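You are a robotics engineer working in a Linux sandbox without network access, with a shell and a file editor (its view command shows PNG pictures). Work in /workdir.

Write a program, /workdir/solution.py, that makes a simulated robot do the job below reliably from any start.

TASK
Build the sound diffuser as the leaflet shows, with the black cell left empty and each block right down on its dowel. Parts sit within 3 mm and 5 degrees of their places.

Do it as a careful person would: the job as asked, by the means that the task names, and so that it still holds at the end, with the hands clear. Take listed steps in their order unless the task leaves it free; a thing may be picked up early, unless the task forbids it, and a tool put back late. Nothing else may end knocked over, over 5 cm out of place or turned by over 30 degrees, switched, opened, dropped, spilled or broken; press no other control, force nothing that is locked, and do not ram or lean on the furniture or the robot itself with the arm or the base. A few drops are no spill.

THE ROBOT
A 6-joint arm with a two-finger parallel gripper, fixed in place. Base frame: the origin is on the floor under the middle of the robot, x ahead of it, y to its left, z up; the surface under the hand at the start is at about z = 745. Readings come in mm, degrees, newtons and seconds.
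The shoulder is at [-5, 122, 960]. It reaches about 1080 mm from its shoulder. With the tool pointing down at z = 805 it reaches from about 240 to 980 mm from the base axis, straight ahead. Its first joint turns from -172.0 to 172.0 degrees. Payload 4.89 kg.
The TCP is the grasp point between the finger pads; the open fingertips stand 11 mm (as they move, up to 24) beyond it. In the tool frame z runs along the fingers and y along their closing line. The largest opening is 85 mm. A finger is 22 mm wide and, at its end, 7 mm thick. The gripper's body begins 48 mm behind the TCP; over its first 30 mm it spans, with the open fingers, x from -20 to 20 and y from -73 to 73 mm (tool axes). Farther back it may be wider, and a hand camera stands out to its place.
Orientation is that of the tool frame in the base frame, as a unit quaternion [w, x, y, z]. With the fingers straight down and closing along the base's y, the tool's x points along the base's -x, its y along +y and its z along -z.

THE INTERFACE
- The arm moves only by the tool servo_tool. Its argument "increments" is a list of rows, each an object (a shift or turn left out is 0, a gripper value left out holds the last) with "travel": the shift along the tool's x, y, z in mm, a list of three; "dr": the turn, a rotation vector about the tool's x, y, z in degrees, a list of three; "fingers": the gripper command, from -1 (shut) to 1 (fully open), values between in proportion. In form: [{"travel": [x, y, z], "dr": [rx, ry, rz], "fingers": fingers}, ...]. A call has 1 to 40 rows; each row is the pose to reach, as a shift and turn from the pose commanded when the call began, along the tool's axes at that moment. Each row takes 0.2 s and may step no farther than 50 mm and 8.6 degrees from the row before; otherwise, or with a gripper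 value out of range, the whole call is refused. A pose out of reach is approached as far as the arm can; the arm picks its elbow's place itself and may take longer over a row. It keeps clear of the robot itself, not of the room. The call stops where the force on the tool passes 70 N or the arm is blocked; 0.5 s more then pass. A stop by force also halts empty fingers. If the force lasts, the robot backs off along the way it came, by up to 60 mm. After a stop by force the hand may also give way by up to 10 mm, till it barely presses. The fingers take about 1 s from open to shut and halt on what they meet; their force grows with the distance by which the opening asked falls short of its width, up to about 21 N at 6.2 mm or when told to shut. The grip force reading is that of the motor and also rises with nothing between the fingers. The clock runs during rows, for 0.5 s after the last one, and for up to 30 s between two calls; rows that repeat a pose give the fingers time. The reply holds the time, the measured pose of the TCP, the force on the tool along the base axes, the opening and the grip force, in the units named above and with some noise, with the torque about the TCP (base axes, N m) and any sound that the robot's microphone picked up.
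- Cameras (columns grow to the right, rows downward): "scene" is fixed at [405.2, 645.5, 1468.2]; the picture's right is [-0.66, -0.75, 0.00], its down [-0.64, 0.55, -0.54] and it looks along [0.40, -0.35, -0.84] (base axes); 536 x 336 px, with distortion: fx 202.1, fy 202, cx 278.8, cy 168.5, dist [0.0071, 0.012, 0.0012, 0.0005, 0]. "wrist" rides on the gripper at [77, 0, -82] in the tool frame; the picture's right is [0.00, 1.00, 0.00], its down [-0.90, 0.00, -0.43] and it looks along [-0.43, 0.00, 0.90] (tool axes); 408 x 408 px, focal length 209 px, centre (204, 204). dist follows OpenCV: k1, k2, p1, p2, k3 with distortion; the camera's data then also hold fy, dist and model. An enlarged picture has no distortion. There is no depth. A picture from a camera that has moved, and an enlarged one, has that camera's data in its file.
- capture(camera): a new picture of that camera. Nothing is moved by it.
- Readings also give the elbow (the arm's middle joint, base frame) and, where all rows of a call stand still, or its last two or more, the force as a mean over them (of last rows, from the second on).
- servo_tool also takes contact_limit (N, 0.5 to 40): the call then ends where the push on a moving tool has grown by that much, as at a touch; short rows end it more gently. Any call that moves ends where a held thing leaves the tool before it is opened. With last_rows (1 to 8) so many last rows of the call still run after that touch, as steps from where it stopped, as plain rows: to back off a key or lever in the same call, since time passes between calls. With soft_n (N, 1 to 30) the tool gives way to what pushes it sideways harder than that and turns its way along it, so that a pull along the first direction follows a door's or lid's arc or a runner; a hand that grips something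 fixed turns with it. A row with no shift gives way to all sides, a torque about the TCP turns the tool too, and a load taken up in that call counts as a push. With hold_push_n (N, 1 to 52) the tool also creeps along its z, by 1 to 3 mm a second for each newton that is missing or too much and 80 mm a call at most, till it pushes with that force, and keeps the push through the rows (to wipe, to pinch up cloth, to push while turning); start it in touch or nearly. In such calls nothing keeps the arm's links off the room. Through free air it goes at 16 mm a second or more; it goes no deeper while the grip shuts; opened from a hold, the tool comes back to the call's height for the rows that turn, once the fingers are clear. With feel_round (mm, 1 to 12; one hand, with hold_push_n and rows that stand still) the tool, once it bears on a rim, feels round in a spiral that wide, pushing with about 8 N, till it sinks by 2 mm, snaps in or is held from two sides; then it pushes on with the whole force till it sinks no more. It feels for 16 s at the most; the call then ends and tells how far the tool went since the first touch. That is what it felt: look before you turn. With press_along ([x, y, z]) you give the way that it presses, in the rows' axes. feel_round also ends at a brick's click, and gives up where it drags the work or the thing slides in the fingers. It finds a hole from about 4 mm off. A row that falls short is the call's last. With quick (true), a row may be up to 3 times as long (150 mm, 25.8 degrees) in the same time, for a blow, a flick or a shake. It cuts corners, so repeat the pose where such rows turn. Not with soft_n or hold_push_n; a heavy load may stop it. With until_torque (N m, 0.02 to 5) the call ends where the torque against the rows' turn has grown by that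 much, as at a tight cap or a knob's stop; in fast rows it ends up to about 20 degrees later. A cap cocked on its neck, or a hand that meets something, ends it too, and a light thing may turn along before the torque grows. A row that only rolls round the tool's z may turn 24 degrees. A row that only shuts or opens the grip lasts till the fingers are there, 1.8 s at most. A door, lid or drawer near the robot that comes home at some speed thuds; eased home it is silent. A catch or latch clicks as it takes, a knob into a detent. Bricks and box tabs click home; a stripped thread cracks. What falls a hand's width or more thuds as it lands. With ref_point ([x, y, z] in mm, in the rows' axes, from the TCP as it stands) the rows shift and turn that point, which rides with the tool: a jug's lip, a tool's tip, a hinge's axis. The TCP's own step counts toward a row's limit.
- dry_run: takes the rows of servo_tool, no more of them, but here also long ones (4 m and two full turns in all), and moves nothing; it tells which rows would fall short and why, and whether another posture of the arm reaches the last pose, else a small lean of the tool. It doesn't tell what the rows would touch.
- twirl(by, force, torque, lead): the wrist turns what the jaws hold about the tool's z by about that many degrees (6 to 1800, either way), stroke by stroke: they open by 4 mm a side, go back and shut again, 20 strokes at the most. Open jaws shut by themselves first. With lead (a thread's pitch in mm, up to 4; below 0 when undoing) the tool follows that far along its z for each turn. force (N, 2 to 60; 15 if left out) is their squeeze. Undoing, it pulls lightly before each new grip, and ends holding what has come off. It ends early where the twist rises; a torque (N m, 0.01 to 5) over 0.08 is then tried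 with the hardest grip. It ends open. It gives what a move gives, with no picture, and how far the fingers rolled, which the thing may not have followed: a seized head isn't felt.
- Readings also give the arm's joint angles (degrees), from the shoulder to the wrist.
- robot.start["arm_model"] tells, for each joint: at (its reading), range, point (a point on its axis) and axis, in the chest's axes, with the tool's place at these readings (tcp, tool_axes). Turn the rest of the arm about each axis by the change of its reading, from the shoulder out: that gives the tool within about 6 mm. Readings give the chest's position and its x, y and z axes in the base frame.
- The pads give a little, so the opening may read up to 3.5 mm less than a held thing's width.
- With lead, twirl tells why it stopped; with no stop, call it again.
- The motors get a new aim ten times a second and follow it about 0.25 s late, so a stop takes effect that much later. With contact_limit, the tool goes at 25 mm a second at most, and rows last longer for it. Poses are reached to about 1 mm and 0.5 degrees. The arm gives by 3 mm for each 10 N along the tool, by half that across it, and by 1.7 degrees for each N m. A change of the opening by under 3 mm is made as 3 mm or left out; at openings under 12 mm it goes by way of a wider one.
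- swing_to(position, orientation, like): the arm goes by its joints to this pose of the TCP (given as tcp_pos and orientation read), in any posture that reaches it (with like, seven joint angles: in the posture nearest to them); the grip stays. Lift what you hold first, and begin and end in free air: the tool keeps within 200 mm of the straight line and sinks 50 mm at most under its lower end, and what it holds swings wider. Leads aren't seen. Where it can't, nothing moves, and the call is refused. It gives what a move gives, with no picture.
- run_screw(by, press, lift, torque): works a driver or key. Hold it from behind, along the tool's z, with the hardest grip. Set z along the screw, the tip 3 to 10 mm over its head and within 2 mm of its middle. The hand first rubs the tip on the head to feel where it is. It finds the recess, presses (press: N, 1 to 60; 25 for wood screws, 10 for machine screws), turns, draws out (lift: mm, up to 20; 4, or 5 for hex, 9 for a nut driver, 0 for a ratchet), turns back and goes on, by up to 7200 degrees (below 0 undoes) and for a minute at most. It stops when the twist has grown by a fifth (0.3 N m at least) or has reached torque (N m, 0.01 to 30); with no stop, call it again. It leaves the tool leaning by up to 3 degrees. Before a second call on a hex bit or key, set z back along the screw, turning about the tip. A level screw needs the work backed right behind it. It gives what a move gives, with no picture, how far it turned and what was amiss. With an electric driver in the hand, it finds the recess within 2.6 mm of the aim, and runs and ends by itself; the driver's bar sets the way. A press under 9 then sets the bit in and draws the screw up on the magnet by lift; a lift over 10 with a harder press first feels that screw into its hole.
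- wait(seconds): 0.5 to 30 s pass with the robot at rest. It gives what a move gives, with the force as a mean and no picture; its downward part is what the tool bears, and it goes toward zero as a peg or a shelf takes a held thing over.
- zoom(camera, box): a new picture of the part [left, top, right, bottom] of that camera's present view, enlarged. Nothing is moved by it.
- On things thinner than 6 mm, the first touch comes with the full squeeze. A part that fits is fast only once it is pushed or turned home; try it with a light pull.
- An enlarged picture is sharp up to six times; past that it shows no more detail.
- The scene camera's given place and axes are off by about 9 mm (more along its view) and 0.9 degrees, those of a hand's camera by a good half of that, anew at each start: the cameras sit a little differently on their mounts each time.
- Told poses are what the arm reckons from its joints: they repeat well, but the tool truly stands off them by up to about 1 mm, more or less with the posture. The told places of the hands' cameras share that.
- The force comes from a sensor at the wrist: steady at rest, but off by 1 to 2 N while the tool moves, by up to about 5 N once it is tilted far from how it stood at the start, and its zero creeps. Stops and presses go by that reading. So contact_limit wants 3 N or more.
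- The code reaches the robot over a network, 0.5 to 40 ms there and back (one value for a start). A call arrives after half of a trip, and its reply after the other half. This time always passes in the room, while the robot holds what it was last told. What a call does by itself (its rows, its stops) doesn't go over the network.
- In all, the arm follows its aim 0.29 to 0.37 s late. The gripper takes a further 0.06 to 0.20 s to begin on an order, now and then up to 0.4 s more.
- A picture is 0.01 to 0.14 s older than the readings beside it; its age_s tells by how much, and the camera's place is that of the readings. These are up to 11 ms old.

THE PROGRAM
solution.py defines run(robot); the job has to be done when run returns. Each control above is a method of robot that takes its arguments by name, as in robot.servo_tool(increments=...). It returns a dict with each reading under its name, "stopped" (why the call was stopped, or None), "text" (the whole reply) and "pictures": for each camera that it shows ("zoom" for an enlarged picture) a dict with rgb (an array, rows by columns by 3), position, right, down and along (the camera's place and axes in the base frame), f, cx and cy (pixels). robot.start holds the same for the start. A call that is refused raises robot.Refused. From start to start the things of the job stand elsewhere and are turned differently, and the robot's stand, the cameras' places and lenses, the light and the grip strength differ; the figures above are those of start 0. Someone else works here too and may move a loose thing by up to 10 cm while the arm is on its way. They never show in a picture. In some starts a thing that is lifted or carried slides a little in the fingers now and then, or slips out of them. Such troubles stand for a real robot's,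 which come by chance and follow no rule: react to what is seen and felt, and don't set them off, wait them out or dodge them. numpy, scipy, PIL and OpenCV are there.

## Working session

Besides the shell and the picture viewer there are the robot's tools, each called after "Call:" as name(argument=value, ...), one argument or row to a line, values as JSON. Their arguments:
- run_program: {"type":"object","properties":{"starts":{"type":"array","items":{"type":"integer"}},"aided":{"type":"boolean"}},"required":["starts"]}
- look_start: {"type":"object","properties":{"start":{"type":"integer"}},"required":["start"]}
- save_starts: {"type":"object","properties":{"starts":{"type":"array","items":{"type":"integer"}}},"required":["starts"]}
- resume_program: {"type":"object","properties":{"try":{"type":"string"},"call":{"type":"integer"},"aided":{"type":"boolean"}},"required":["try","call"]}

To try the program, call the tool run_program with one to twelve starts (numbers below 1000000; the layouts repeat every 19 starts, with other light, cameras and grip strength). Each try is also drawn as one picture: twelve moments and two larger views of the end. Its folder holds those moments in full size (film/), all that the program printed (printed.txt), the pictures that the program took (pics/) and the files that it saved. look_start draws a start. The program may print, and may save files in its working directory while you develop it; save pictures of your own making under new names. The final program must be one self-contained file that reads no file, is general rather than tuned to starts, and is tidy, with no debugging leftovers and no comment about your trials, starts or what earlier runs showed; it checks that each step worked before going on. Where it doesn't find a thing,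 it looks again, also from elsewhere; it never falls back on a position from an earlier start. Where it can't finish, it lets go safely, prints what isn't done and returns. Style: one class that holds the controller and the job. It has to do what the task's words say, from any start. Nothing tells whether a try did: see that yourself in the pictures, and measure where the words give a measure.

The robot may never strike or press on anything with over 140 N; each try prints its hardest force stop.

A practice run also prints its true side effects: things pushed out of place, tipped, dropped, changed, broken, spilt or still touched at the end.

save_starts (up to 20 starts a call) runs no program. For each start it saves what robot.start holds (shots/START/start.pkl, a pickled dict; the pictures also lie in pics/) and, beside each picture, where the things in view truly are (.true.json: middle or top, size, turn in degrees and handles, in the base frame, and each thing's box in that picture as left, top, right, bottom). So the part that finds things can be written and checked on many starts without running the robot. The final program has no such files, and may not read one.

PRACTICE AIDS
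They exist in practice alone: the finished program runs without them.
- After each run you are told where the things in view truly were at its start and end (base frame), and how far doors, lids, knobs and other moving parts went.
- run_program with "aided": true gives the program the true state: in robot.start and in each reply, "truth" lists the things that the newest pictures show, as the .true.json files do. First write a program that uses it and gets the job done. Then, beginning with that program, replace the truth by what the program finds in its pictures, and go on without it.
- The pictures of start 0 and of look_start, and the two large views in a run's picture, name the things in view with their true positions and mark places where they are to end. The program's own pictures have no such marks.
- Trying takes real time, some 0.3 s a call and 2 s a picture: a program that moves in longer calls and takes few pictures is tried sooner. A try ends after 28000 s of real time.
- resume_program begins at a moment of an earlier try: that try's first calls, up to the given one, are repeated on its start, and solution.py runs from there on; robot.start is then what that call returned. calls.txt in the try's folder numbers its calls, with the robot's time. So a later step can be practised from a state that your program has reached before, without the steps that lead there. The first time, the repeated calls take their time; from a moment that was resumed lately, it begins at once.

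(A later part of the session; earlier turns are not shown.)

```bash
cd /workdir; sed -n 860,1290p main.py
```

```text
        kinds[black] = BLACK
        doubt = float(shades.std(1).mean())
        if black.sum() != 1 or len(set(kinds)) < 4 or doubt > 0.04:
            return None
        reading = SimpleNamespace(view=view, corners=corners, kinds=kinds.reshape(4, 4), doubt=doubt)
        return reading if self.leaflet_pose(reading)[1] < 8 else None

    def leaflet_pose(self, reading):
        """Where the leaflet stands, from its map's corners, and by how much they miss their places."""
        camera = self.camera(reading.view)
        rays = np.c_[reading.corners, np.ones(4)] @ np.linalg.inv(reading.view.lens).T @ camera[:3, :3].T
        square = np.array([(-1, 1), (1, 1), (1, -1), (-1, -1)]) * MAP_SIZE / 2 + (0, MAP_HEIGHT)
        model = transform(pose(turn=(90 - CARD_LEAN, 0, 0)), np.c_[square, np.zeros(4)])
        options = []
        for first in range(4):
            turned = np.roll(rays, first, 0)
            ends = camera[:3, 3] + turned * ((self.table + model[:, 2] - camera[2, 3]) / turned[:, 2])[:, None]
            seen, known = ((points - points.mean(0)) @ (1, 1j, 0) for points in (ends, model))
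            frame = pose(turn=(0, 0, np.angle((seen * known.conj()).sum(), deg=True)))
            frame[:3, 3] = ends.mean(0) - transform(frame, model.mean(0))
            options.append((frame, float(np.linalg.norm(transform(frame, model) - ends, axis=1).mean())))
        return min(options, key=lambda option: option[1])

    def pattern_of(self, reading):
        """The map's cells, turned so that its black cell is the board's."""
        for quarter in range(4):
            kinds = np.rot90(reading.kinds, quarter)
            if kinds[self.black_cell] == BLACK:
                return {cell: int(kinds[cell]) for cell in CELLS if cell != self.black_cell}
        return None

    def find_leaflet(self):
        """Looks round from above the board until two pictures give the same map. Returns the later."""
        patterns = []
        for height, lean, ahead in ((370, 12, 110), (400, 0, 150), (360, 25, 220)):
            for turn in (0, 60, 130, -60, -130):
                way = transform(pose(turn=(0, 0, bearing(self.board[:3, 3] - self.arm.base) + turn)),
                                (ahead, 0, 0))
                target = self.board[:3, 3] + way
                turn += bearing(self.board[:3, 3] - self.arm.base) - bearing(target - self.arm.base)
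                if not self.visit(target, height, turn, lean):
                    continue
                reading = self.spot_map(self.look())
                if reading is None:
                    continue
                patterns.append(self.pattern_of(reading))
                card = self.leaflet_pose(reading)[0] @ pose(turn=(90 - CARD_LEAN, 0, 0))
                reading = self.spot_map(self.look(transform(card, (0, MAP_HEIGHT, 0)), 130))
                if reading is None:
                    continue
                pattern = self.pattern_of(reading)
                if pattern is not None and pattern in patterns:
                    self.pattern, self.leaflet = pattern, self.leaflet_pose(reading)[0]
                    return reading
                patterns.append(pattern)
        return None

    def measure_card(self, views):
        """Finds the card's left edge, where its white ends."""
        across = np.arange(CARD_LEFT - 20, CARD_LEFT + 60)
        points = transform(self.card(), [[(x, y, 0) for x in across] for y in range(20, 131, 10)])
        edges = []
        for view in views:
            seen = self.visible(view, points.reshape(-1, 3), self.loose_boxes()).reshape(points.shape[:2])
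            sight = unit(self.camera(view)[:3, 3] - points[0, 0]) @ self.card()[:3, 2]
            if seen.all(1).sum() >= 4 and sight > 0.3:
                profile = np.median(sample(view.light, self.project(view, points[seen.all(1)])[0]), axis=0)
                rise = np.convolve(profile, np.repeat((0.2, -0.2), 5), 'valid')
                if rise.max() > 0.15:
                    edges.append(across[rise.argmax()] + 4.5)
        if edges:
            self.card_left = min(edges) - 1

    # ---------------------------------------------------------------- seeing blocks

    def cover(self, view, but=(), but_cell=None):
        """For every second pixel, the depth of the nearest known thing and the colours it may have."""
        size = np.array(view.light.shape) // 2
        cover = SimpleNamespace(view=view, depth=np.full(size, np.inf), colours=np.zeros((*size, 4), bool))
        self.paint(cover, joined([view.fingers, self.leaflet_boxes(2.0)]), range(4))
        self.paint(cover, self.board_boxes(), [0])
        for cell, kind in self.placed.items():
            if cell != but_cell:
                self.paint(cover, block_box(kind, self.seat(cell, kind)), [kind])
        for block in self.loose:
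            if not any(block is other for other in but):
                self.paint(cover, block_box(block.kind, block.pose), [block.kind])
        return cover

    def paint(self, cover, solid, kinds):
        view = cover.view
        camera = self.camera(view)
        to_way = np.linalg.inv(view.lens).T @ camera[:3, :3].T
        signs = np.array(list(itertools.product((-1, 1), repeat=3)))
        for frame, size in zip(*solid):
            pixels = self.project(view, transform(frame, signs * (size[:3] + 1.5)))[0]
            low, high = np.clip([pixels.min(0) / 2, pixels.max(0) / 2 + 2], 0, cover.depth.shape[::-1]).astype(int)
            part = np.s_[low[1]:high[1], low[0]:high[0]]
            rows, columns = 2 * np.mgrid[part] + 0.5
            ways = np.stack([columns, rows, np.ones_like(rows)], 2).reshape(-1, 3) @ to_way
            depth = hits(camera[:3, 3], ways, (frame[None], size[None]), 1.5).reshape(rows.shape)
            cover.colours[part][depth < cover.depth[part] - 5] = False
            cover.colours[part][np.isfinite(depth) & (depth < cover.depth[part] + 5)] |= np.isin(range(4), kinds)
            cover.depth[part] = np.minimum(cover.depth[part], depth)

    @staticmethod
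    def lines(view, blur):
        """For each of eight directions, how near each pixel is to an edge that runs that way."""
        if not view.lines:
            image, steps, peaks = np.sqrt(view.rgb + 10), [], []
            x, y = np.meshgrid(*[np.arange(-8, 9)] * 2)
            for angle in np.arange(8) * np.pi / 8:
                along, across = x * np.cos(angle) + y * np.sin(angle), y * np.cos(angle) - x * np.sin(angle)
                kernel = across * np.exp(-along ** 2 / 18 - across ** 2 / 1.6)
                step = np.linalg.norm(cv2.filter2D(image, -1, kernel / kernel[kernel > 0].sum()), axis=2)
                short, long = (np.uint8((abs(along) < 0.6) & (abs(across) < reach)) for reach in (1.5, 4.6))
                peaks.append(step >= cv2.dilate(step, short))
                steps.append(cv2.morphologyEx(step, cv2.MORPH_TOPHAT, long))
            strongest = np.max(steps, axis=0) + 1e-6
            grain = np.median(strongest)
            view.lines[0] = np.float32(peaks * ramp(np.array(steps), 1.6 * grain + 0.03, 3.2 * grain + 0.08)
                                       * ramp(steps / strongest, 0.55, 0.8))
        if blur not in view.lines:
            view.lines[blur] = np.minimum(1, [cv2.GaussianBlur(image, (0, 0), blur) * blur * 2.9
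                                              for image in view.lines[0]])
        return view.lines[blur]

    def rate(self, cover, frames, kind, slack):
        """How well a view bears out a block at each of the poses, give or take the slack.

        seen is the share of the block in sight. Of that, colour is the share that has the block's
        colour and edges the share of its edges that show; spill is where the colour runs on outside.
        """
        view, half = cover.view, half_size(kind)
        camera = self.camera(view)
        axes = camera[:3, :3].T @ frames[:, :3, :3]
        middle = (frames[:, :3, 3] - camera[:3, 3]) @ camera[:3, :3]
        eye = -(middle[:, None] @ axes)[:, 0]
        facing = np.maximum(abs(eye) - half, 0) / np.linalg.norm(eye, axis=1, keepdims=True)
        corner = (axes * (np.sign(eye) * half)[:, None]).transpose(0, 2, 1)
        scale = view.lens[0, 0] / max(40.0, np.median(middle[:, 2]))
        limit = np.array(view.light.shape[::-1]) - 2

        def project(probes):
            points = (middle[:, None] + probes.reshape(-1, 3) @ corner) @ view.lens.T
            depth = np.maximum(points[..., 2], 1)
            return points[..., :2] / depth[..., None], depth

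        def probe(pixels, depth):
            held = np.clip(pixels, 1, limit)
            u, v = np.rint(held[..., 0]).astype(int), np.rint(held[..., 1]).astype(int)
            shown = (held[..., 0] == pixels[..., 0]) & (held[..., 1] == pixels[..., 1])
            shown &= depth < cover.depth[v // 2, u // 2] + 6
            colour = view.colours[kind][v, u]
            fresh = colour * ~cover.colours[v // 2, u // 2, kind]
            return u, v, shown, np.maximum(colour, 0.55 * view.akin[kind][v, u]), fresh

        def shares(weights, shown, *values):
            weights = weights / (weights.sum(1, keepdims=True) + 1e-9) * shown
            seen = weights.sum(1)
            return [seen] + [(weights * value).sum(1) / (seen + 1e-9) for value in values]

        _, _, shown, colour, fresh = probe(*project(FACE_PROBES))
        seen, colour, fresh = shares(np.repeat(facing / half, 9, axis=1), shown, colour, fresh)
        pixels, depth = project(EDGE_PROBES)
        along = np.repeat(pixels[:, 3::4] - pixels[:, ::4], 4, axis=1)
        length = np.hypot(along[..., 0], along[..., 1]) + 1e-9
        faces = np.repeat((facing > 0) @ (EDGE_PROBES[:, 0].T == 1).astype(int), 4, axis=1)
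        u, v, shown, _, _ = probe(pixels, depth)
        way = np.rint(np.arctan2(along[..., 1], along[..., 0]) * 8 / np.pi).astype(int) % 8
        lines = self.lines(view, 1.5 ** round(np.log(max(1.0, slack * scale)) / np.log(1.5)))
        traced, edges = shares(length * np.array([0, 1, 0.5])[faces], shown, lines[way, v, u])
        normal = along[..., ::-1] * (1, -1) / length[..., None]
        outward = np.sign(np.einsum('npi,npi->np', normal, pixels - pixels.mean(1, keepdims=True)))
        _, _, shown, _, beyond = probe(pixels + normal * outward[..., None] * (3 + (1 + slack) * scale), depth)
        rounded, spill = shares(length * (faces == 1), shown, beyond)
        score = seen * (fresh - 2 * (1 - colour)) - rounded * spill + 2 * traced * (edges - 0.3)
        return SimpleNamespace(score=score, seen=seen, colour=colour, edges=edges, spill=spill)

    def climb(self, covers, frames, kind, spread, keep=1):
        """The best pose near any of the given ones, by ever smaller changes of about the spread."""
        reach, shrink = max(spread[:3]), 1.0
        while True:
            slack = max(0.7, 0.6 * reach * shrink)
            scores = sum(self.rate(cover, frames.reshape(-1, 4, 4), kind, slack).score for cover in covers)
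            if frames.ndim == 4:
                scores = scores.reshape(frames.shape[:2])
                frames, scores = frames[np.arange(len(frames)), scores.argmax(1)], scores.max(1)
            frames = frames[np.argsort(-scores)[:keep]]
            if reach * shrink < 0.5:
                return frames[0]
            steps = self.dice.normal(size=(len(frames), 12 * np.count_nonzero(spread), 6)) * spread * shrink
            steps[:, 0] = 0
            changes = poses(*np.hsplit(steps.reshape(-1, 6), 2)).reshape(*steps.shape[:2], 4, 4)
            frames, keep, shrink = frames[:, None] @ changes, (keep + 1) // 2, 0.7 * shrink

    def block_outline(self, view, frame, kind, screens):
        """A block's edges in sight: its silhouette and those between two faces."""
        half = half_size(kind) - 0.15
        eye = transform(np.linalg.inv(frame), self.camera(view)[:3, 3])
        axes, edges = np.eye(3), []
        for i, j, k in ((0, 1, 2), (1, 2, 0), (2, 0, 1)):
            for a, b in itertools.product((-1, 1), repeat=2):
                middle = a * half[i] * axes[i] + b * half[j] * axes[j]
                sight = unit(eye - middle)
                facing = (a * sight[i], b * sight[j])
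                if facing[0] * facing[1] < 0 or min(facing) > 0.2:
                    edges.append(self.edge(middle, axes[k], a * axes[i] + b * axes[j],
                                           2 * half[k] - 8, int(half[k] / 2)))
        return self.in_sight(view, frame, edges, screens)

    def locate(self, covers, frames, kind, spread, screens, keep=1):
        """The block that best explains the views, starting from the poses, and how well it does."""
        frame = self.climb(covers, frames, kind, np.where(np.array(spread) > 0.5, spread, 0.0), keep)
        frame, _ = self.fit([cover.view for cover in covers], frame,
                            lambda view, at: self.block_outline(view, at, kind, screens),
                            np.maximum(spread, 1e-3), [(reach, lambda view: view.rgb) for reach in (1.5, 1)])
        ratings = [vars(self.rate(cover, frame[None], kind, 1.0)) for cover in covers]
        seen = np.array([rating['seen'][0] for rating in ratings]) + 1e-9
        match = SimpleNamespace(**{name: float(seen @ [rating[name][0] for rating in ratings] / seen.sum())
                                   for name in ratings[0]})
        match.pose, match.good = frame, match.colour > 0.8 and match.edges > 0.6 and match.spill < 0.33
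        return match

    def spot_standing(self, view, kind):
        """Places on the table where both the foot and the top of a block show its colour."""
        step, count = 3.0, 400
        corner = self.board[:2, 3] - step * count / 2
        radius = np.hypot(*np.meshgrid(*[np.arange(-12, 13) * step] * 2))
        disc, ring = (np.float32(mask / mask.sum()) for mask in (radius < 20, (radius > 28) & (radius < 36)))
        flats = [self.flatten(view, view.colours[kind], self.table + height, corner, step, count)
                 .astype(np.float32) for height in (0, LENGTHS[kind])]
        filled = np.minimum(*(cv2.filter2D(flat, -1, disc) for flat in flats))
        score = filled - 0.6 * cv2.filter2D(np.minimum(*flats), -1, ring)
        rows, columns = np.nonzero((score >= cv2.dilate(score, np.ones((9, 9)))) & (score > 0.45))
        order = np.argsort(-score[rows, columns])[:20]
        points = np.c_[corner + step * np.c_[columns, rows][order],
                       np.full(len(order), self.table + LENGTHS[kind] / 2)]
        return points[abs(transform(np.linalg.inv(self.board), points)[:, :2]).max(1, initial=0) > RIM_OUTER + 12]

    def blur_of(self, view, frame):
        """The length on the table that a pixel spans at a pose."""
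        way = self.camera(view)[:3, 3] - frame[:3, 3]
        return way @ way / max(way[2], 1.0) / view.lens[0, 0]

    def stands(self, block):
        """Whether a block stands on the table on one of its ends."""
        return (abs(block.pose[2, 2]) > 0.9999
                and abs(block.pose[2, 3] - self.table - LENGTHS[block.kind] / 2) < 0.5)

    def forget(self, block):
        self.loose = [other for other in self.loose if other is not block]

    def see_blocks(self, view):
        """Brings the list of loose blocks up to date with what the view shows."""
        eye = self.camera(view)[:2, 3]
        for block in sorted(self.loose, key=lambda block: np.linalg.norm(block.pose[:2, 3] - eye)):
            self.review(view, block)
        cover = self.cover(view)
        guesses = [(point, kind) for kind in range(len(LENGTHS)) for point in self.spot_standing(view, kind)]
        for point, kind in sorted(guesses, key=lambda guess: np.linalg.norm(guess[0][:2] - eye)):
            frames, known = pose(point) @ YAWS, self.obstacles()
            first = self.rate(cover, frames, kind, 3.0)
            if self.blur_of(view, frames[0]) > MOST_BLUR or first.seen.max() < 0.5 or first.score.max() < 0.1:
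                continue
            match = self.locate([cover], frames, kind, (4, 4, 0, 0, 0, 7), known, 4)
            box = block_box(kind, match.pose)
            if match.good and match.seen > 0.6 and gap(box, known) > -7:
                doubt = self.blur_of(view, match.pose) / match.seen ** 2 / match.edges ** 4
                self.loose.append(SimpleNamespace(kind=kind, pose=match.pose, view=view, doubt=doubt))
                self.find_hole([view], self.loose[-1])
                self.paint(cover, box, [kind])

    def review(self, view, block):
        """Measures a known block anew, or forgets it if the view shows that it isn't there."""
        cover = self.cover(view, [block])
        blur = self.blur_of(view, block.pose)
        if blur > MOST_BLUR or self.rate(cover, block.pose[None], block.kind, 2.0).seen[0] < 0.45:
            return
        frames, spread = block.pose[None], (0.5, 0.5, 0.5, 1, 1, 1)
        if self.stands(block):
            frames, spread = block.pose @ YAWS, (4, 4, 0, 0, 0, 7)
        match = self.locate([cover], frames, block.kind, spread, self.obstacles([block]), 4)
        if match.colour > 0.7 and match.edges > 0.5 and match.seen > 0.3:
            doubt = blur / match.seen ** 2 / match.edges ** 4
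            if doubt < 1.3 * block.doubt or np.linalg.norm((match.pose - block.pose)[:3, 3]) > 3 + doubt:
                block.pose, block.doubt, block.view = match.pose, doubt, view
                self.find_hole([view], block)
        elif match.seen > 0.6 and (match.colour < 0.5 or blur / match.seen ** 4 < block.doubt):
            self.forget(block)

    def find_hole(self, views, block):
        """Turns a block's pose end for end if the views show that its hole is at the other end."""
        circle = np.c_[np.cos(np.arange(12) * np.pi / 6), np.sin(np.arange(12) * np.pi / 6), np.zeros(12)]
        screens, votes = self.obstacles([block]), 0.0
        for view, end in itertools.product(views, (-1, 1)):
            points = transform(block.pose, np.r_[2 * circle, 10 * circle] + UP * end * LENGTHS[block.kind] / 2)
            way = self.camera(view)[:3, 3] - points.mean(0)
            sharpness = end * way @ block.pose[:3, 2] * view.lens[0, 0] / (way @ way)
            if sharpness > 0.25 and self.visible(view, points, screens).all():
                light = sample(view.light, self.project(view, points)[0])
                holed = np.percentile(light[12:], 25) - np.median(light[:12]) > 0.2
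                votes += sharpness * (end if holed else -end)
        if votes > 0:
            block.pose = block.pose @ pose(turn=(180, 0, 0))

    def likely_places(self, covers, kind, around):
        """Points in the air where every view shows a kind's colour, and how likely a block is at each."""
        level = np.arange(-240, 241, 8.0)
        points = np.stack(np.meshgrid(around[0] + level, around[1] + level,
                                      self.table + np.arange(18, 135, 9.0)), 3).reshape(-1, 3)
        least, lump, count = np.ones(len(points)), np.zeros(len(points)), np.zeros(len(points))
        for cover in covers:
            view = cover.view
            pixels, depth = self.project(view, points)
            colour = cv2.resize(np.float32(view.colours[kind]), cover.depth.shape[::-1], interpolation=cv2.INTER_AREA)
            fresh = colour * ~cover.colours[..., kind]
            scale = view.lens[0, 0] / np.median(depth) / 2
            inner, outer = ((int(size * scale) | 1,) * 2 for size in (16, 130))
            held = np.clip(pixels // 2, 0, np.array(colour.shape[::-1]) - 1)
            u, v = held.astype(int).T
            shown = (held == pixels // 2).all(1) & (depth < cover.depth[v, u] + 15)
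            least = np.where(shown, np.minimum(least, cv2.blur(colour, inner)[v, u]), least)
            lump += shown * (cv2.blur(fresh, inner) - 1.5 * cv2.blur(fresh, outer))[v, u]
            count += shown
        keep = (count >= 2) & (least > 0.6)
        points, weights = points[keep], np.maximum(lump / len(covers), 0)[keep] ** 3
        weights += 0.01 * (abs(transform(np.linalg.inv(self.board), points)[:, :2]).max(1, initial=0) < RIM_OUTER)
        for frame, size in zip(*joined([self.solid_boxes(), self.loose_boxes()])):
            weights[(abs(transform(np.linalg.inv(frame), points)) < size[:3] + 11).all(1)] = 0
        return points, weights

    def find_fallen(self, views, kind, around):
        """Looks in the views for an unknown block of a kind, however it lies. Tells whether there is one."""
        covers = [self.cover(view) for view in views]
        points, weights = self.likely_places(covers, kind, around)
        known, solid = self.obstacles(), joined([self.solid_boxes(), self.loose_boxes()])
        level = poses(np.zeros((3, 3)), 90 * np.eye(3))
        count, best = 4000, None
        for attempt in range(9 if weights.sum() > 0.05 else 0):
            frames = poses(np.zeros((3 * count, 3)), self.dice.uniform(0, 180, (3 * count, 1)) * UP)
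            frames[:count] = frames[:count] @ level[self.dice.integers(3, size=count)]
            frames[count:, :3, :3] = Rotation.from_quat(self.dice.normal(size=(2 * count, 4))).as_matrix()
            frames[:, :3, 3] = (self.dice.choice(points, len(frames), p=weights / weights.sum())
                                + self.dice.uniform(-4, 4, (len(frames), 3)))
            if best is not None:
                frames[:3] = best.pose @ level
            match = self.locate(covers, frames, kind, (5, 5, 5, 10, 10, 10), known, 64)
            box = block_box(kind, match.pose)
            support = min(gap(box, solid), lowest(box) - self.table)
            if match.good and match.seen > 0.3 and -5 < support < 19:
                best = match if best is None or match.score > best.score else best
            else:
                weights[np.linalg.norm(points - match.pose[:3, 3], axis=1) < 25] *= 0.4
            if best is not None and attempt >= 2:
                self.loose.append(SimpleNamespace(kind=kind, pose=best.pose, view=None, doubt=0.5))
                self.find_hole(views, self.loose[-1])
                return True
        return False

    def missing(self):
        """The kinds of the blocks that the map calls for and that are neither set nor known."""
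        wanted = Counter(self.pattern.values()) - Counter(self.placed.values())
        return sorted((wanted - Counter(block.kind for block in self.loose)).elements())

    def beside_board(self, x, y):
        """A point on the table, so far to the board's right and toward the leaflet."""
        return self.board[:3, 3] + self.leaflet[:3, :3] @ (x, y, 0)

    def survey(self):
        """Looks over the table round the board until no block is missing. Returns the views."""
        places = [(-230, 0, 340, 0), (0, -120, 340, 0), (230, 0, 340, 0), (330, -170, 330, 0),
                  (-330, -170, 330, 0), (-200, 100, 350, 50), (200, 100, 350, -50), (0, -260, 330, 0),
                  (-450, 30, 370, 0), (450, 30, 370, 0), (0, 60, 300, 90)]
        views = []
        for x, y, height, turn in places:
            if (len(views) < 3 or self.missing()) and self.visit(self.beside_board(x, y), height, turn):
                views.append(self.look())
                self.see_blocks(views[-1])
                self.note_spots(views[-1])
        return views

    def note_spots(self, view):
        """Notes places near the board where the view shows bare table."""
        patch = np.array([(x, y, 0) for x in range(-45, 46, 15) for y in range(-45, 46, 15)])
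        screens = self.obstacles()
        for x, y in itertools.product(range(-360, 361, 40), repeat=2):
            spot = transform(self.board, (x, y, 0))
            if any(np.linalg.norm(spot - known) < 20 for known in self.spots):
                continue
            pixels = self.project(view, spot + patch)[0]
            if (sample(view.neutral, pixels).min() > 0.5 and np.ptp(sample(view.light, pixels)) < 0.45
                    and self.visible(view, spot + patch, screens).all()):
                self.spots.append(spot)

    # ---------------------------------------------------------------- when something has changed

    def look_round(self, point, height):
        """Looks at a place from several sides and takes note of all that is there."""
        point = np.r_[point[:2], self.table + 20]
        views = self.views_of(point, 240, [(-110, -15, height), (-20, 45, height - 30),
                                           (20, -10, height), (110, -15, height)])
        near_board = np.linalg.norm(point - self.board[:3, 3]) < 260
        if len(views) < 2 or (near_board and not self.check_board(views, 3.0) and not self.regain_board()):
            return
        for view in views:
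            self.see_blocks(view)
        self.find_missing(views, point)
        if near_board and not self.missing():
            for cell in list(self.placed):
                self.check_turn(views, cell)
        for view in views:
            self.note_spots(view)

    def find_missing(self, views, point):
        """Finds what it can of the missing blocks. One that is right down in an open cell counts as set."""
        for kind in self.missing():
            if not self.find_fallen(views, kind, point):
                continue
            block = self.loose[-1]
            for cell in self.open_cells(kind):
                if is_at(block.pose, self.seat(cell, kind)):
                    self.forget(block)
                    self.placed[cell] = kind

    def check_turn(self, views, cell):
        """Counts a set block as loose again if it has room to spin on its dowel and has done so."""
        kind = self.placed[cell]
        seat = self.seat(cell, kind)
        turned = block_box(kind, seat @ pose(turn=(0, 0, 12)))
        if gap(turned, joined([self.placed_boxes(cell), self.rim_boxes()])) < 0:
```

```bash
cd /workdir; sed -n 1290,1690p main.py; cat dev/wrap.py dev/off.py dev/mk.sh dev/ev.sh
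```

```text
        if gap(turned, joined([self.placed_boxes(cell), self.rim_boxes()])) < 0:
            return
        match = self.locate([self.cover(view, but_cell=cell) for view in views], seat @ YAWS, kind,
                            (1, 1, 0.5, 0, 0, 7), self.solid_boxes(cell), 4)
        if match.good and not is_at(match.pose, seat):
            del self.placed[cell]
            self.loose.append(SimpleNamespace(kind=kind, pose=match.pose, view=None, doubt=0.5))

    def search(self):
        """Looks where something went amiss, and farther afield while a block is missing."""
        near, self.amiss = self.amiss, None
        self.back_off()
        self.look_round(near, 240)
        places = [self.beside_board(x, y) for x in (-380, -190, 0, 190, 380) for y in (-210, 0)]
        for place in [near] + sorted(places, key=lambda place: np.linalg.norm(place - near)):
            if self.missing():
                self.look_round(place, 320)

    # ---------------------------------------------------------------- planning grips

    def room_beside(self, cell, kind, placed):
        """How deep the fingers can reach beside a block in the cell, for each of the two closing lines."""
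        depths = []
        for way in ((1, 0), (0, 1)):
            tops = []
            for side in (-1, 1):
                other = (cell[0] + side * way[0], cell[1] + side * way[1])
                tops.append(PLATE_TOP + LENGTHS[placed[other]] if other in placed else RIM_TOP)
            depths.append(PLATE_TOP + LENGTHS[kind] - max(tops))
        return depths

    def open_cells(self, kind):
        return [cell for cell, wanted in self.pattern.items() if wanted == kind and cell not in self.placed]

    def next_cell(self):
        """An open cell of the earliest step, chosen so that the step's other cells keep room for the fingers."""
        def merit(order):
            placed, best, free = dict(self.placed), [], 0
            for cell in order:
                depths = self.room_beside(cell, kind, placed)
                best.append(min(max(depths), 35))
                free += min(depths) > 10
                placed[cell] = kind
            return min(best), sum(best), free

        for kind in range(len(LENGTHS)):
            if self.open_cells(kind):
                return max(itertools.islice(itertools.permutations(self.open_cells(kind)), 5040), key=merit)[0]
        return None

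    def entry_height(self, cell):
        """How far above its seat a block clears the dowel and the blocks round the cell."""
        near = [LENGTHS[kind] for other, kind in self.placed.items()
                if abs(np.subtract(other, cell)).max() <= 1]
        return max(near + [DOWEL_TOP - PLATE_TOP])

    def set_downs(self, load, target, above, least_room):
        """The target in those of its quarter turns in which the hand can set the load there, the best first."""
        obstacles, options = self.obstacles(), []
        now = self.posture(self.aim, 0)
        for frame in target @ QUARTERS:
            tool = frame @ np.linalg.inv(load.grip)
            path = [shifted(tool, UP * rise) for rise in (0, above / 2, above)]
            room = min(self.clearance(path, RELEASE, obstacles), self.clearance(path[:1], WIDTH, obstacles))
            if room >= least_room:
                spin = abs(self.posture(tool).heading - now.heading) if now else 0
                options.append((spin - 40 * min(room, 6), frame))
        return [frame for _, frame in sorted(options, key=lambda option: option[0])]

    def seatings(self, load, cell, least_room=1.8):
        return self.set_downs(load, self.seat(cell, load.kind), self.entry_height(cell) + HOVER, least_room)

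    def parkings(self, load, lying):
        """Poses on free spots of the table in which the load can be left, standing or lying."""
        others = [block.pose[:2, 3] for block in self.loose]
        scored = []
        for spot in self.spots:
            near = min([np.linalg.norm(spot[:2] - other) for other in others] + [125])
            edge = abs(transform(np.linalg.inv(self.board), spot)[:2]).max() - RIM_OUTER
            card = transform(np.linalg.inv(self.leaflet), spot)[1]
            reach = np.linalg.norm((spot - self.arm.base)[:2])
            if near > 80 and edge > 55 and card < -90 and 420 < reach < 860:
                scored.append((np.linalg.norm((spot - self.tool[:3, 3])[:2]) - 8 * near - 4 * min(edge, 110), spot))
        rest = pose(UP * WIDTH / 2, (0, -90, 0)) if lying else pose(UP * LENGTHS[load.kind] / 2)
        for _, spot in sorted(scored, key=lambda item: item[0])[:12]:
            for turn in (0, 70, -70, 180) if lying else (0, 45):
                target = pose(spot, (0, 0, bearing(spot - self.arm.base) + turn)) @ rest
                yield from self.set_downs(load, target, 60, 3.0)[:1]

    def suits(self, load, purpose):
        """Whether a grip will do for a purpose: a cell to fill, or to leave the block standing or lying."""
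        if purpose in (STAND, LIE):
            return next(self.parkings(load, purpose == LIE), None) is not None
        return bool(self.seatings(load, purpose))

    def plan_grasp(self, blocks, purpose, without=()):
        """The best way to take one of the blocks with a grip that suits the purpose."""
        now, options = self.posture(self.aim, 0), []
        most_lean = MOST_TILT if purpose in (STAND, LIE) else 30
        for block in blocks:
            obstacles = self.obstacles([block, *without])
            for load, frame in itertools.product(grips(block.kind), block.pose @ QUARTERS):
                tool = frame @ load.tool
                later = abs(abs(load.lean) - 90 * (purpose == LIE))
                joints = self.posture(tool) if later <= most_lean else None
                if joints is None:
                    continue
                tilt = np.degrees(np.arccos(min(1.0, -tool[2, 2])))
                cost = 1.5 * np.hypot(tilt, later) - 0.6 * load.hold + max(0, abs(joints.roll) - 120) / 10
                cost += 0.2 * np.linalg.norm((tool - frame)[:2, 3]) + (abs(joints.heading - now.heading) / 25 if now else 0)
                cost += 40 * sum(np.linalg.norm(difference(tool, failed)) < 15 for failed in self.failures)
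                options.append(SimpleNamespace(block=block, load=load, tool=tool, purpose=purpose,
                                               obstacles=obstacles, cost=cost))
        best, suited = None, {}
        for grasp in sorted(options, key=lambda option: option.cost):
            if best and best.cost <= grasp.cost:
                break
            if suited.get(id(grasp.load), True) and self.plan_approach(grasp):
                if id(grasp.load) not in suited:
                    suited[id(grasp.load)] = self.suits(grasp.load, purpose)
                if suited[id(grasp.load)] and (best is None or grasp.cost < best.cost):
                    best = grasp
        return best

    def plan_approach(self, grasp):
        """Adds the way in, the opening and the way up to a grasp. Tells whether there is room for them."""
        tool, obstacles = grasp.tool, grasp.obstacles
        if self.clearance([tool], WIDTH, obstacles) < 1.5:
            return False
        box = block_box(grasp.block.kind, grasp.block.pose)
        back = next(by for by in range(40, 200, 5)
                    if gap(finger_boxes(tool @ pose((0, 0, -by)), 0), box, 30) > 24)
        path = [tool @ pose((0, 0, -back * share)) for share in np.linspace(0, 1, 5)]
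        for opening, wanted in ((WIDE, 4), (53.0, 4), (47.0, 1.5)):
            room = self.clearance(path, opening, obstacles)
            if room >= wanted:
                grasp.opening, grasp.above, grasp.lift = opening, path[-1], self.plan_lift(grasp)
                grasp.cost += 0.6 * (WIDE - opening) + 3 * max(0, 6 - room)
                return grasp.lift is not None
        return False

    def plan_lift(self, grasp):
        """Poses that take a gripped block up clear of the others, straight or toward the robot."""
        tool, load, obstacles = grasp.tool, grasp.load, grasp.obstacles
        rise = max(20, self.table + CEILING - lowest(block_box(load.kind, tool @ load.grip)))
        first = shifted(tool, UP * 8)
        touching = min(1.0, self.clearance([tool], WIDTH, obstacles, load)) - 0.3
        for top in (self.within_reach(shifted(tool, UP * rise)), first @ pose((0, 0, -rise / max(0.5, -tool[2, 2])))):
            if top is not None:
                path = [first] + self.leg(first, top, 25, False)
                if (self.clearance(path, WIDTH, obstacles, None, 12.0) > 1.0
                        and self.clearance(path, WIDTH, obstacles, load, 12.0) > touching):
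                    return first, top
        return None

    def plan_move(self, blocks):
        """A way to take one of the blocks to a free spot, or else a neighbour that is in the way."""
        grasp = self.plan_grasp(blocks, STAND) or self.plan_grasp(blocks, LIE)
        pairs = [(np.linalg.norm((other.pose - block.pose)[:2, 3]), block, other)
                 for block in blocks for other in self.loose if other is not block]
        pairs = sorted((pair for pair in pairs if pair[0] < 170), key=lambda pair: pair[0])
        for helps in (True, False):
            for _, block, other in pairs:
                if grasp is None and (not helps or self.plan_grasp([block], STAND, [other])):
                    grasp = self.plan_grasp([other], STAND)
        return grasp

    def plan_step(self, cell):
        """The next grasp toward filling the cell: first what lies on the board or too near, then its block."""
        kind = self.pattern[cell]
        over_board = boxes(self.board, (-RIM_INNER, RIM_INNER, -RIM_INNER, RIM_INNER, 0, 300))
        blocks = [block for block in self.loose if gap(block_box(block.kind, block.pose), over_board) < 3]
        if blocks:
            return self.plan_move(blocks)
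        if not any(self.suits(load, cell) for load in grips(kind) if load.lean == 0):
            seat = self.seat(cell, kind)
            blocks = [block for block in self.loose if np.linalg.norm((block.pose - seat)[:2, 3]) < 120]
        wanted = [block for block in self.loose if block.kind == kind]
        return self.plan_grasp(wanted, cell) or self.plan_move(blocks or wanted)

    # ---------------------------------------------------------------- handling a block

    def approach(self, grasp):
        """Goes to the block, looking at it on the way and from close by. Returns the grasp as it is now."""
        block, close = grasp.block, None
        middle = block.pose[:3, 3]
        if self.visit(middle, 170, self.posture(grasp.tool).heading - bearing(middle - self.arm.base)):
            self.see_blocks(self.look())
        for _ in range(4):
            grasp = self.plan_grasp([other for other in self.loose if other is block], grasp.purpose)
            if grasp is None:
                break
            if close and np.linalg.norm(difference(grasp.above, self.aim) * (1, 1, 0.3, 1, 1, 1)) < 12:
                return grasp
            if grasp.opening < self.opening - 3:
                self.set_fingers(grasp.opening)
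            if self.travel(grasp.above):
                block.doubt, close = np.inf, self.look()
                self.see_blocks(close)
            if close is None or block.view is not close:
                self.failures.append(grasp.tool)
                self.forget(block)
        if self.missing():
            self.amiss = middle
        return None

    def pick(self, grasp):
        """Takes the block and lifts it. Tells whether it is held."""
        if abs(self.opening - grasp.opening) > 3:
            self.set_fingers(grasp.opening)
        path = self.leg(self.aim, grasp.above, 5, False) + self.leg(grasp.above, grasp.tool, 5, False)
        if self.servo(path, touch=6.0):
            self.set_fingers(0)
            if self.gripping():
                self.forget(grasp.block)
                self.held = self.gripped(grasp)
                self.servo(self.leg(self.aim, grasp.lift[0], 5, False) + self.leg(*grasp.lift, 26))
                return self.still_held()
            self.set_fingers(grasp.opening)
        self.line(grasp.above)
        self.failures.append(grasp.tool)
        self.forget(grasp.block)
        self.amiss = grasp.block.pose[:3, 3]
        return False

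    def gripping(self):
        return abs(self.opening - WIDTH) < 4

    def gripped(self, grasp):
        """The load as it sits in the hand: the pads have squared it up and centred it."""
        expected = grasp.load.grip
        error = difference(np.linalg.inv(self.tool) @ grasp.tool @ expected, expected)
        return SimpleNamespace(kind=grasp.load.kind, grip=nudged(expected, error * (1, 0, 1, 0, 1, 0)),
                               origin=grasp.tool @ expected)

    def still_held(self):
        if self.held and not self.gripping():
            self.held, self.amiss = None, self.tool[:3, 3]
        return self.held is not None

    def check_grip(self, least_change=0.0):
        """Looks at how the block sits in the fingers now. Tells whether that has changed."""
        load = self.held
        view = self.look((self.tool @ load.grip + self.tool)[:3, 3] / 2, 66)
        view.fingers = joined([])
        slides = np.array([(x, 0, z, 0, turn, 0) for x in range(-8, 9) for z in range(-3, 23)
                           for turn in np.arange(-12, 13, 1.5)])
        same, slid = (self.locate([self.cover(view)], view.tool @ poses(*np.hsplit(moves, 2)) @ load.grip, load.kind,
                                  (1.5, 0.3, 1.5, 0.2, 1.5, 0.2), joined([]), 8)
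                      for moves in (np.zeros((1, 6)), slides))
        match = slid if slid.edges > same.edges + 0.1 and slid.score > same.score else same
        grip = np.linalg.inv(view.tool) @ match.pose
        changed = match.edges > 0.4 and np.linalg.norm(difference(grip, load.grip)) > least_change
        if changed:
            load.grip = grip
        return changed

    def hold_over(self, target, rise):
        """Carries the held block to a pose above the target. Tells whether it is there."""
        arrived = self.travel(shifted(target, UP * rise) @ np.linalg.inv(self.held.grip))
        if not (self.still_held() and arrived):
            return False
        self.check_grip()
        return True

    def lower(self, target, clear, asides):
        """Lowers the held block until it rests on the target, trying it a little aside where it catches."""
        load = self.held

        def height():
            return (self.tool @ load.grip - target)[2, 3]

        start = clear
        for _ in range(len(asides) + 2):
            top, bottom = (shifted(target, (*asides[0], rise)) @ np.linalg.inv(load.grip) for rise in (start, -4))
            touched = not self.servo(self.leg(self.aim, top, 5, False)
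                                     + self.leg(top, bottom, max(2.5, start / 28), False), touch=5.0)
            if not self.still_held():
                return False
            slid = not (touched and height() < 2) and self.check_grip(2.0)
            if touched and height() < 2:
                return True
            start, asides = (clear, asides) if slid else (height() + 3, asides[1:])
            if not len(asides):
                break
            self.line(shifted(self.aim, UP * (start - height())))
        self.line(shifted(self.aim, UP * max(10, clear + HOVER - height())))
        return False

    def let_go(self, away):
        self.held = None
        self.set_fingers(RELEASE)
        self.line(self.within_reach(shifted(self.aim, away)))

    def back_off(self):
        """Raises the hand above all blocks."""
        rise = self.table + CEILING + 10 - lowest(hand_boxes(self.aim, self.opening))
        if rise > 0:
            self.line(self.within_reach(shifted(self.aim, UP * rise)))

    def insert(self, cell):
        """Sets the held block down on the cell's dowel, and checks that it sits there."""
        load, entry = self.held, self.entry_height(cell)
        seatings = self.seatings(load, cell, 0.6)
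        if not seatings or not self.hold_over(seatings[0], entry + HOVER):
            return
        on_board = np.linalg.inv(self.board) @ seatings[0]
        if not self.check_board([self.look()], 0.5):
            self.amiss = self.board[:3, 3]
            return
        seat = self.board @ on_board
        if self.clearance([seat @ np.linalg.inv(load.grip)], WIDTH, self.obstacles(), None, 10.0) < 0:
            return
        if self.lower(seat, entry + 6, 0.8 * np.array(ASIDES)):
            self.let_go(UP * 70)
            if self.is_seated(cell):
                self.placed[cell] = load.kind
                return
        self.amiss = seat[:3, 3]

    def is_seated(self, cell):
        kind = self.pattern[cell]
        seat = self.seat(cell, kind)
        match = self.locate([self.cover(self.look())], seat[None], kind, (1, 1, 2, 0, 0, 2), self.obstacles())
        return match.colour > 0.7 and match.edges > 0.4 and is_at(match.pose, seat)

    def park(self, purpose):
        """Leaves the held block on a free spot of the table, or failing that where it was taken."""
        load = self.held
        block = SimpleNamespace(kind=load.kind, pose=None, view=None, doubt=np.inf)
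        targets = [] if purpose == LIE else list(itertools.islice(self.parkings(load, False), 0, 6, 2))
        for target in itertools.islice(self.parkings(load, True), 0 if targets else 12):
            block.pose = target
            if len(targets) < 3 and self.plan_grasp([block], STAND):
                targets.append(target)
        for target in targets + [load.origin]:
            if self.held and self.hold_over(target, HOVER + 5) and self.lower(target, 10, [(0, 0)]):
                block.pose = target
                self.loose.append(block)
                self.let_go(-60 * self.aim[:3, 2])

    def give_up(self):
        """Puts down whatever is in the hand and takes the hand away."""
        if self.still_held():
            self.line(shifted(self.aim, UP * (self.table - self.aim[2, 3])), 5, touch=5.0)
            self.let_go(UP * 70)
        self.back_off()

    # ---------------------------------------------------------------- the job

    def prepare(self):
        """Finds the board, the map and the blocks. Returns what went wrong, or None."""
        if not self.find_board():
            return 'the board was not found'
        reading = self.find_leaflet()
        if reading is None:
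            return "the leaflet's map could not be read"
        if not self.calibrate():
            return 'the board could not be measured'
        self.leaflet = self.leaflet_pose(reading)[0]
        self.measure_card(self.survey())
        return None

    def build(self):
        """Does the job. Returns what isn't done, or None."""
        fault = self.prepare()
        if fault:
            return fault
        setbacks = most_placed = 0
        while setbacks < 12:
            if self.amiss is not None:
                self.search()
            cell = self.next_cell()
            if cell is None:
                self.look_round(self.board[:3, 3], 280)
                if self.next_cell() is None:
                    return None
                continue
            grasp = self.plan_step(cell)
            if grasp is None:
                self.amiss = self.seat(cell, 0)[:3, 3]
                setbacks += 3
            grasp = grasp and self.approach(grasp)
            if grasp and self.pick(grasp):
                if grasp.purpose == cell:
                    self.insert(cell)
                if self.held:
                    self.park(grasp.purpose)
                if self.held:
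                    break
            setbacks = 0 if len(self.placed) > most_placed else setbacks + 1
            most_placed = max(most_placed, len(self.placed))
        return ', '.join(f'{len(self.open_cells(kind))} {name}' for kind, name in enumerate(NAMES)) + ' blocks are not set'


def run(robot):
    builder = DiffuserBuilder(robot)
    undone = builder.build()
    if undone:
        builder.give_up()
    print(f'Not done: {undone}.' if undone else 'The diffuser is built.')


# ---- practice logging (not part of the final program)
import time as _time, pickle as _pickle, traceback as _tb
_LOG = open('log.txt', 'w', buffering=1)
np.set_printoptions(suppress=True, precision=2, linewidth=200)
_S = SimpleNamespace(t=0.0, calls=0, truth=None, depth=0, reply=None)
def _log(*a): print(f'[{_S.calls:3d} {_S.t:6.1f}]' + ' ' * _S.depth, *a, file=_LOG)
def _p(T): return f'({T[0,3]:.1f},{T[1,3]:.1f},{T[2,3]:.1f} yaw {bearing(T[:3,0]):.1f} tilt {np.degrees(np.arccos(np.clip(T[2,2],-1,1))):.1f})'
def _f(x):
    if isinstance(x, np.ndarray): return _p(x) if x.shape == (4, 4) else str(x) if x.size < 7 else 'arr'
    if isinstance(x, (float, np.floating)): return f'{x:.2f}'
    if isinstance(x, list) and x and hasattr(x[0], 'told'): return f'{len(x)} views'
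    if isinstance(x, (tuple, list)): return '(' + ','.join(_f(y) for y in x[:6]) + ')'
    if isinstance(x, SimpleNamespace):
        d = vars(x)
        if 'told' in d: return 'view'
        if 'lift' in d: return f'grasp[k{x.block.kind} for {x.purpose} at {_p(x.block.pose)} tool {_p(x.tool)} lean {x.load.lean} hold {x.load.hold:.0f} open {x.opening} cost {x.cost:.0f}]'
        if 'kinds' in d: return f'map[{x.kinds.tolist()} doubt {x.doubt:.3f}]'
        return '{' + ','.join(f'{k}={_f(v)}' for k, v in d.items() if k != 'view') + '}'
    if callable(x): return getattr(x, '__name__', 'fn')
    return str(x)
_S.known = []
def _watch(truth, first=False):
    for t in truth or []:
        if 'diffuser' not in t['name']: continue
        c = np.array(t['centre'])
        if not any(n == t['name'] and np.linalg.norm(c - o) < 2.5 for n, o in _S.known):
            _S.known.append((t['name'], c))
            if not first: _log('TRUTH new', t['name'], c, 'yaw', t['yaw'], 'tilt', t['tilt'])
class _Robot:
    def __init__(s, r): s._r = r; s.start = r.start; s.Refused = r.Refused; _S.truth = r.start.get('truth')
    def __getattr__(s, n):
        f = getattr(s._r, n)
        def g(**k):
            r = f(**k); _S.calls += 1; _S.t = r.get('t', _S.t); _S.reply = r
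            if r.get('pictures') and r.get('truth') is not None: _S.truth = r['truth']; _watch(r['truth'])
            snd = [l for l in r['text'].split('\n') if 'sound' in l or 'heard' in l or 'thud' in l]
            if n == 'servo_tool' and (r['stopped'] or snd): _log('stop:', (r['stopped'] or '')[:110], r['tcp_pos'], 'F', r['force'], 'gap', r['finger_gap'], snd or '')
            return r
        return g
def _true(T):
    if not _S.truth: return ''
    t = min(_S.truth, key=lambda t: np.linalg.norm(np.array(t['centre']) - T[:3, 3]))
    return f"true {t['name'].split()[0]} d={np.array(t['centre']) - T[:3,3]} dyaw={(t['yaw'] - bearing(T[:3,0]) + 45) % 90 - 45:.1f} tilt={t['tilt']}"
def _wrap(name, after=None, before=None, quiet=False):
    if not hasattr(DiffuserBuilder, name): return
    f = getattr(DiffuserBuilder, name)
    def g(self, *a, **k):
        pre = before(self, *a) if before else None
        t0 = _time.process_time(); _S.depth += 1
        try: r = f(self, *a, **k)
        finally: _S.depth -= 1
        if not (quiet and quiet(r)): _log(name, '' if name in ('approach', 'pick', 'plan_move', 'measure_card') else _f(a), '->', _f(r), after(self, r, pre, *a) if after else '', f'cpu {_time.process_time() - t0:.1f}')
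        return r
    setattr(DiffuserBuilder, name, g)
for _n in 'find_board find_leaflet spot_map plan_move approach pick park insert lower regain_board give_up'.split(): _wrap(_n)
_wrap('travel', quiet=bool)
_wrap('plan_step')
_wrap('measure_card', lambda s, r, p, *a: f'card_left {s.card_left}')
_wrap('calibrate', lambda s, r, p: f'mount {difference(s.mount_error, np.eye(4))} board {_p(s.board)} black {s.black_cell}')
_wrap('survey', lambda s, r, p, *a: f'leaflet {_p(s.leaflet)} spots {len(s.spots)} missing {s.missing()}\n' + '\n'.join(f'      k{b.kind} {_p(b.pose)} doubt {b.doubt:.1f} ' + _true0(b.pose) for b in s.loose))
_wrap('see_blocks', lambda s, r, p, v: f'n={len(s.loose)} (was {len(p)}) fresh {sum(b.view is v for b in s.loose)} ' + ' '.join(f'NEW k{b.kind}{_p(b.pose)}' for b in s.loose if not any(b is o for o in p) and s.placed) + ' '.join(f' GONE k{b.kind}{_p(b.pose)}' for b in p if not any(b is o for o in s.loose)), lambda s, v: list(s.loose))
_wrap('check_grip', lambda s, r, p, *a: f'change {difference(s.held.grip, p)} ' + _true(s.tool @ s.held.grip) + _m(), lambda s, *a: s.held.grip.copy())
_wrap('check_board', lambda s, r, p, *a: f'change {difference(s.board, p)[[0,1,2,5]]} share {_S.fit[1]:.2f}', lambda s, *a: s.board.copy())
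_wrap('is_seated', lambda s, r, p, c, *a: _true(s.seat(c, s.pattern[c])) + _m() + f' off {difference(_S.match.pose, s.seat(c, s.pattern[c]))}')
_wrap('look_round', lambda s, r, p, *a: f'missing {s.missing()} placed {len(s.placed)}')
_wrap('find_fallen', lambda s, r, p, *a: (f'FOUND {_p(s.loose[-1].pose)} ' + _true(s.loose[-1].pose) if r else 'last') + _m())
_wrap('find_hole', lambda s, r, p, v, b: 'FLIP ' + _p(b.pose), lambda s, v, b: setattr(_S, 'hb', (b, b.pose)), quiet=lambda r: _S.hb[0].pose is _S.hb[1])
_fit = DiffuserBuilder.fit
def _fit2(self, *a, **k):
    r = _fit(self, *a, **k); _S.fit = r; return r
DiffuserBuilder.fit = _fit2
_loc = DiffuserBuilder.locate
def _loc2(self, *a, **k):
    _S.match = _loc(self, *a, **k); return _S.match
DiffuserBuilder.locate = _loc2
def _m():
    m = _S.match; return f' [seen {m.seen:.2f} col {m.colour:.2f} edg {m.edges:.2f} spill {m.spill:.2f}]'
_FORCE = FORCE_P
_hold = DiffuserBuilder.hold_over
def _hold2(self, target, rise):
    if not hasattr(_S, 'rng'): _S.rng = np.random.default_rng(int(abs(self.board[0, 3] * 1000)) + FORCE_SEED); _S.drops = 0
    if _S.rng.random() < _FORCE and _S.drops < FORCE_N:
        path = self.route(shifted(target, UP * rise) @ np.linalg.inv(self.held.grip), WIDTH)
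        if path and len(path) > 6:
            _S.drops += 1
            k = int(_S.rng.integers(4, min(len(path), 39) + 1))
            rows = []
            for i, frame in enumerate(path[:k]):
                step = difference(np.linalg.inv(self.aim) @ frame, np.eye(4))
                rows.append({'travel': step[:3].tolist(), 'dr': step[3:].tolist()})
                if i >= k - 2: rows[-1]['fingers'] = 2 * 46 / 85 - 1
            if np.linalg.norm(rows[-1]['dr']) < 160:
                _log('FORCED DROP of kind', self.held.kind, 'at', _p(path[k - 2]))
                self.note(self.robot.servo_tool(increments=rows)); self.aim = self.tool.copy()
                self.held, self.amiss = None, self.tool[:3, 3]
                return False
    return _hold(self, target, rise)
DiffuserBuilder.hold_over = _hold2
import copy as _copy, os as _os
_dev = DiffuserBuilder.develop
def _dev2(self, picture, *a, **k):
    import sys
    st = {k: v for k, v in vars(self).items() if k not in ('robot', 'loose')}
    st['loose'] = [SimpleNamespace(**{k: (None if k == 'view' else v) for k, v in vars(b).items()}) for b in self.loose]
    pic = dict(picture); pic['rgb'] = cv2.imencode('.png', np.asarray(picture['rgb']))[1]
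    f = sys._getframe(1); who = []
    while f: who.append(f.f_code.co_name); f = f.f_back
    who = [n for n in who if n not in ('g', 'look', 'run', 'build', '<genexpr>', '<listcomp>', 'views_of')][0]
    _pickle.dump(dict(state=st, picture=pic, truth=_S.truth, who=who), open(f'st_{_S.calls:03d}_{who}.pkl', 'wb'))
    return _dev(self, picture, *a, **k)
DiffuserBuilder.develop = _dev2
_run = run
def _true0(T):
    keep, _S.truth = _S.truth, _S.truth0
    try: return _true(T)
    finally: _S.truth = keep
def run(robot):
    _S.truth0 = robot.start.get('truth'); _watch(_S.truth0, True)
    try: _run(_Robot(robot))
    except Exception: _log(_tb.format_exc()); raise
"""Offline access to the states that the practice logger pickled."""
import pickle,glob,sys,json,numpy as np,cv2
sys.path.insert(0,'/workdir')
import main as M
from main import *
np.set_printoptions(suppress=True,precision=2,linewidth=200)
KIND={'short':0,'medium':1,'long':2,'longest':3}
def load(f):
    d=pickle.load(open(f,'rb')); b=object.__new__(M.DiffuserBuilder); vars(b).update(d['state'])
    if not hasattr(b,'failures'): b.failures=[]; b.amiss=None
    if not hasattr(b,'dice'):
        b.dice=np.random.default_rng(0); b.card_left=CARD_LEFT+8
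        if b.leaflet is not None: b.leaflet=b.leaflet@pose((130,-3.5,0))
    pic=dict(d['picture']); pic['rgb']=cv2.imdecode(pic['rgb'],1)
    truth=[SimpleNamespace(kind=KIND[t['name'].split()[0]],pose=pose(t['centre'],(0,0,t['yaw'])),tilt=t['tilt'],raw=t) for t in d['truth'] or [] if 'block' in t['name']]
    return b,pic,truth,d
def files(pat='*',who='*'): return sorted(glob.glob(f'/workdir/runs/{pat}/st_*_{who}.pkl'))
def draw(b,view,im,kind,frame,col=(0,255,0),s=1):
    h=half_size(kind); c=np.array(list(itertools.product((-1,1),repeat=3)))
    p=(b.project(view,transform(frame,c*h))[0]+.5)*s-.5
    for i in range(8):
        for j in range(i):
            if abs(c[i]-c[j]).sum()==2: cv2.line(im,tuple(np.int32(p[i]*16)),tuple(np.int32(p[j]*16)),col,1,cv2.LINE_AA,4)
def bgr(pic,s=1): return cv2.resize(np.ascontiguousarray(pic['rgb'][...,::-1]),None,fx=s,fy=s,interpolation=cv2.INTER_CUBIC)
#!/bin/bash
# mk.sh [forced drop probability] [most drops] [seed]
cd /workdir; (cat main.py; sed "s/FORCE_P/${1:-0}/; s/FORCE_N/${2:-3}/; s/FORCE_SEED/${3:-0}/" dev/wrap.py) > solution.py; python3 -m py_compile solution.py
#!/bin/bash
# events of note in a run's log
grep -E "FORCED|left the tool|FLIP|find_fallen|look_round|park|plan_move|regain|travel|GONE|lower.*False|is_seated.*False|check_board.*False|approach.*None|pick.*False|plan_step.*None|give_up|Error|card_left|survey|tilt [1-9][0-9]+$" $1/log.txt | sed -E 's/ +/ /g; s/cpu 0\.[0-9]//' | cut -c1-${2:-210}
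```

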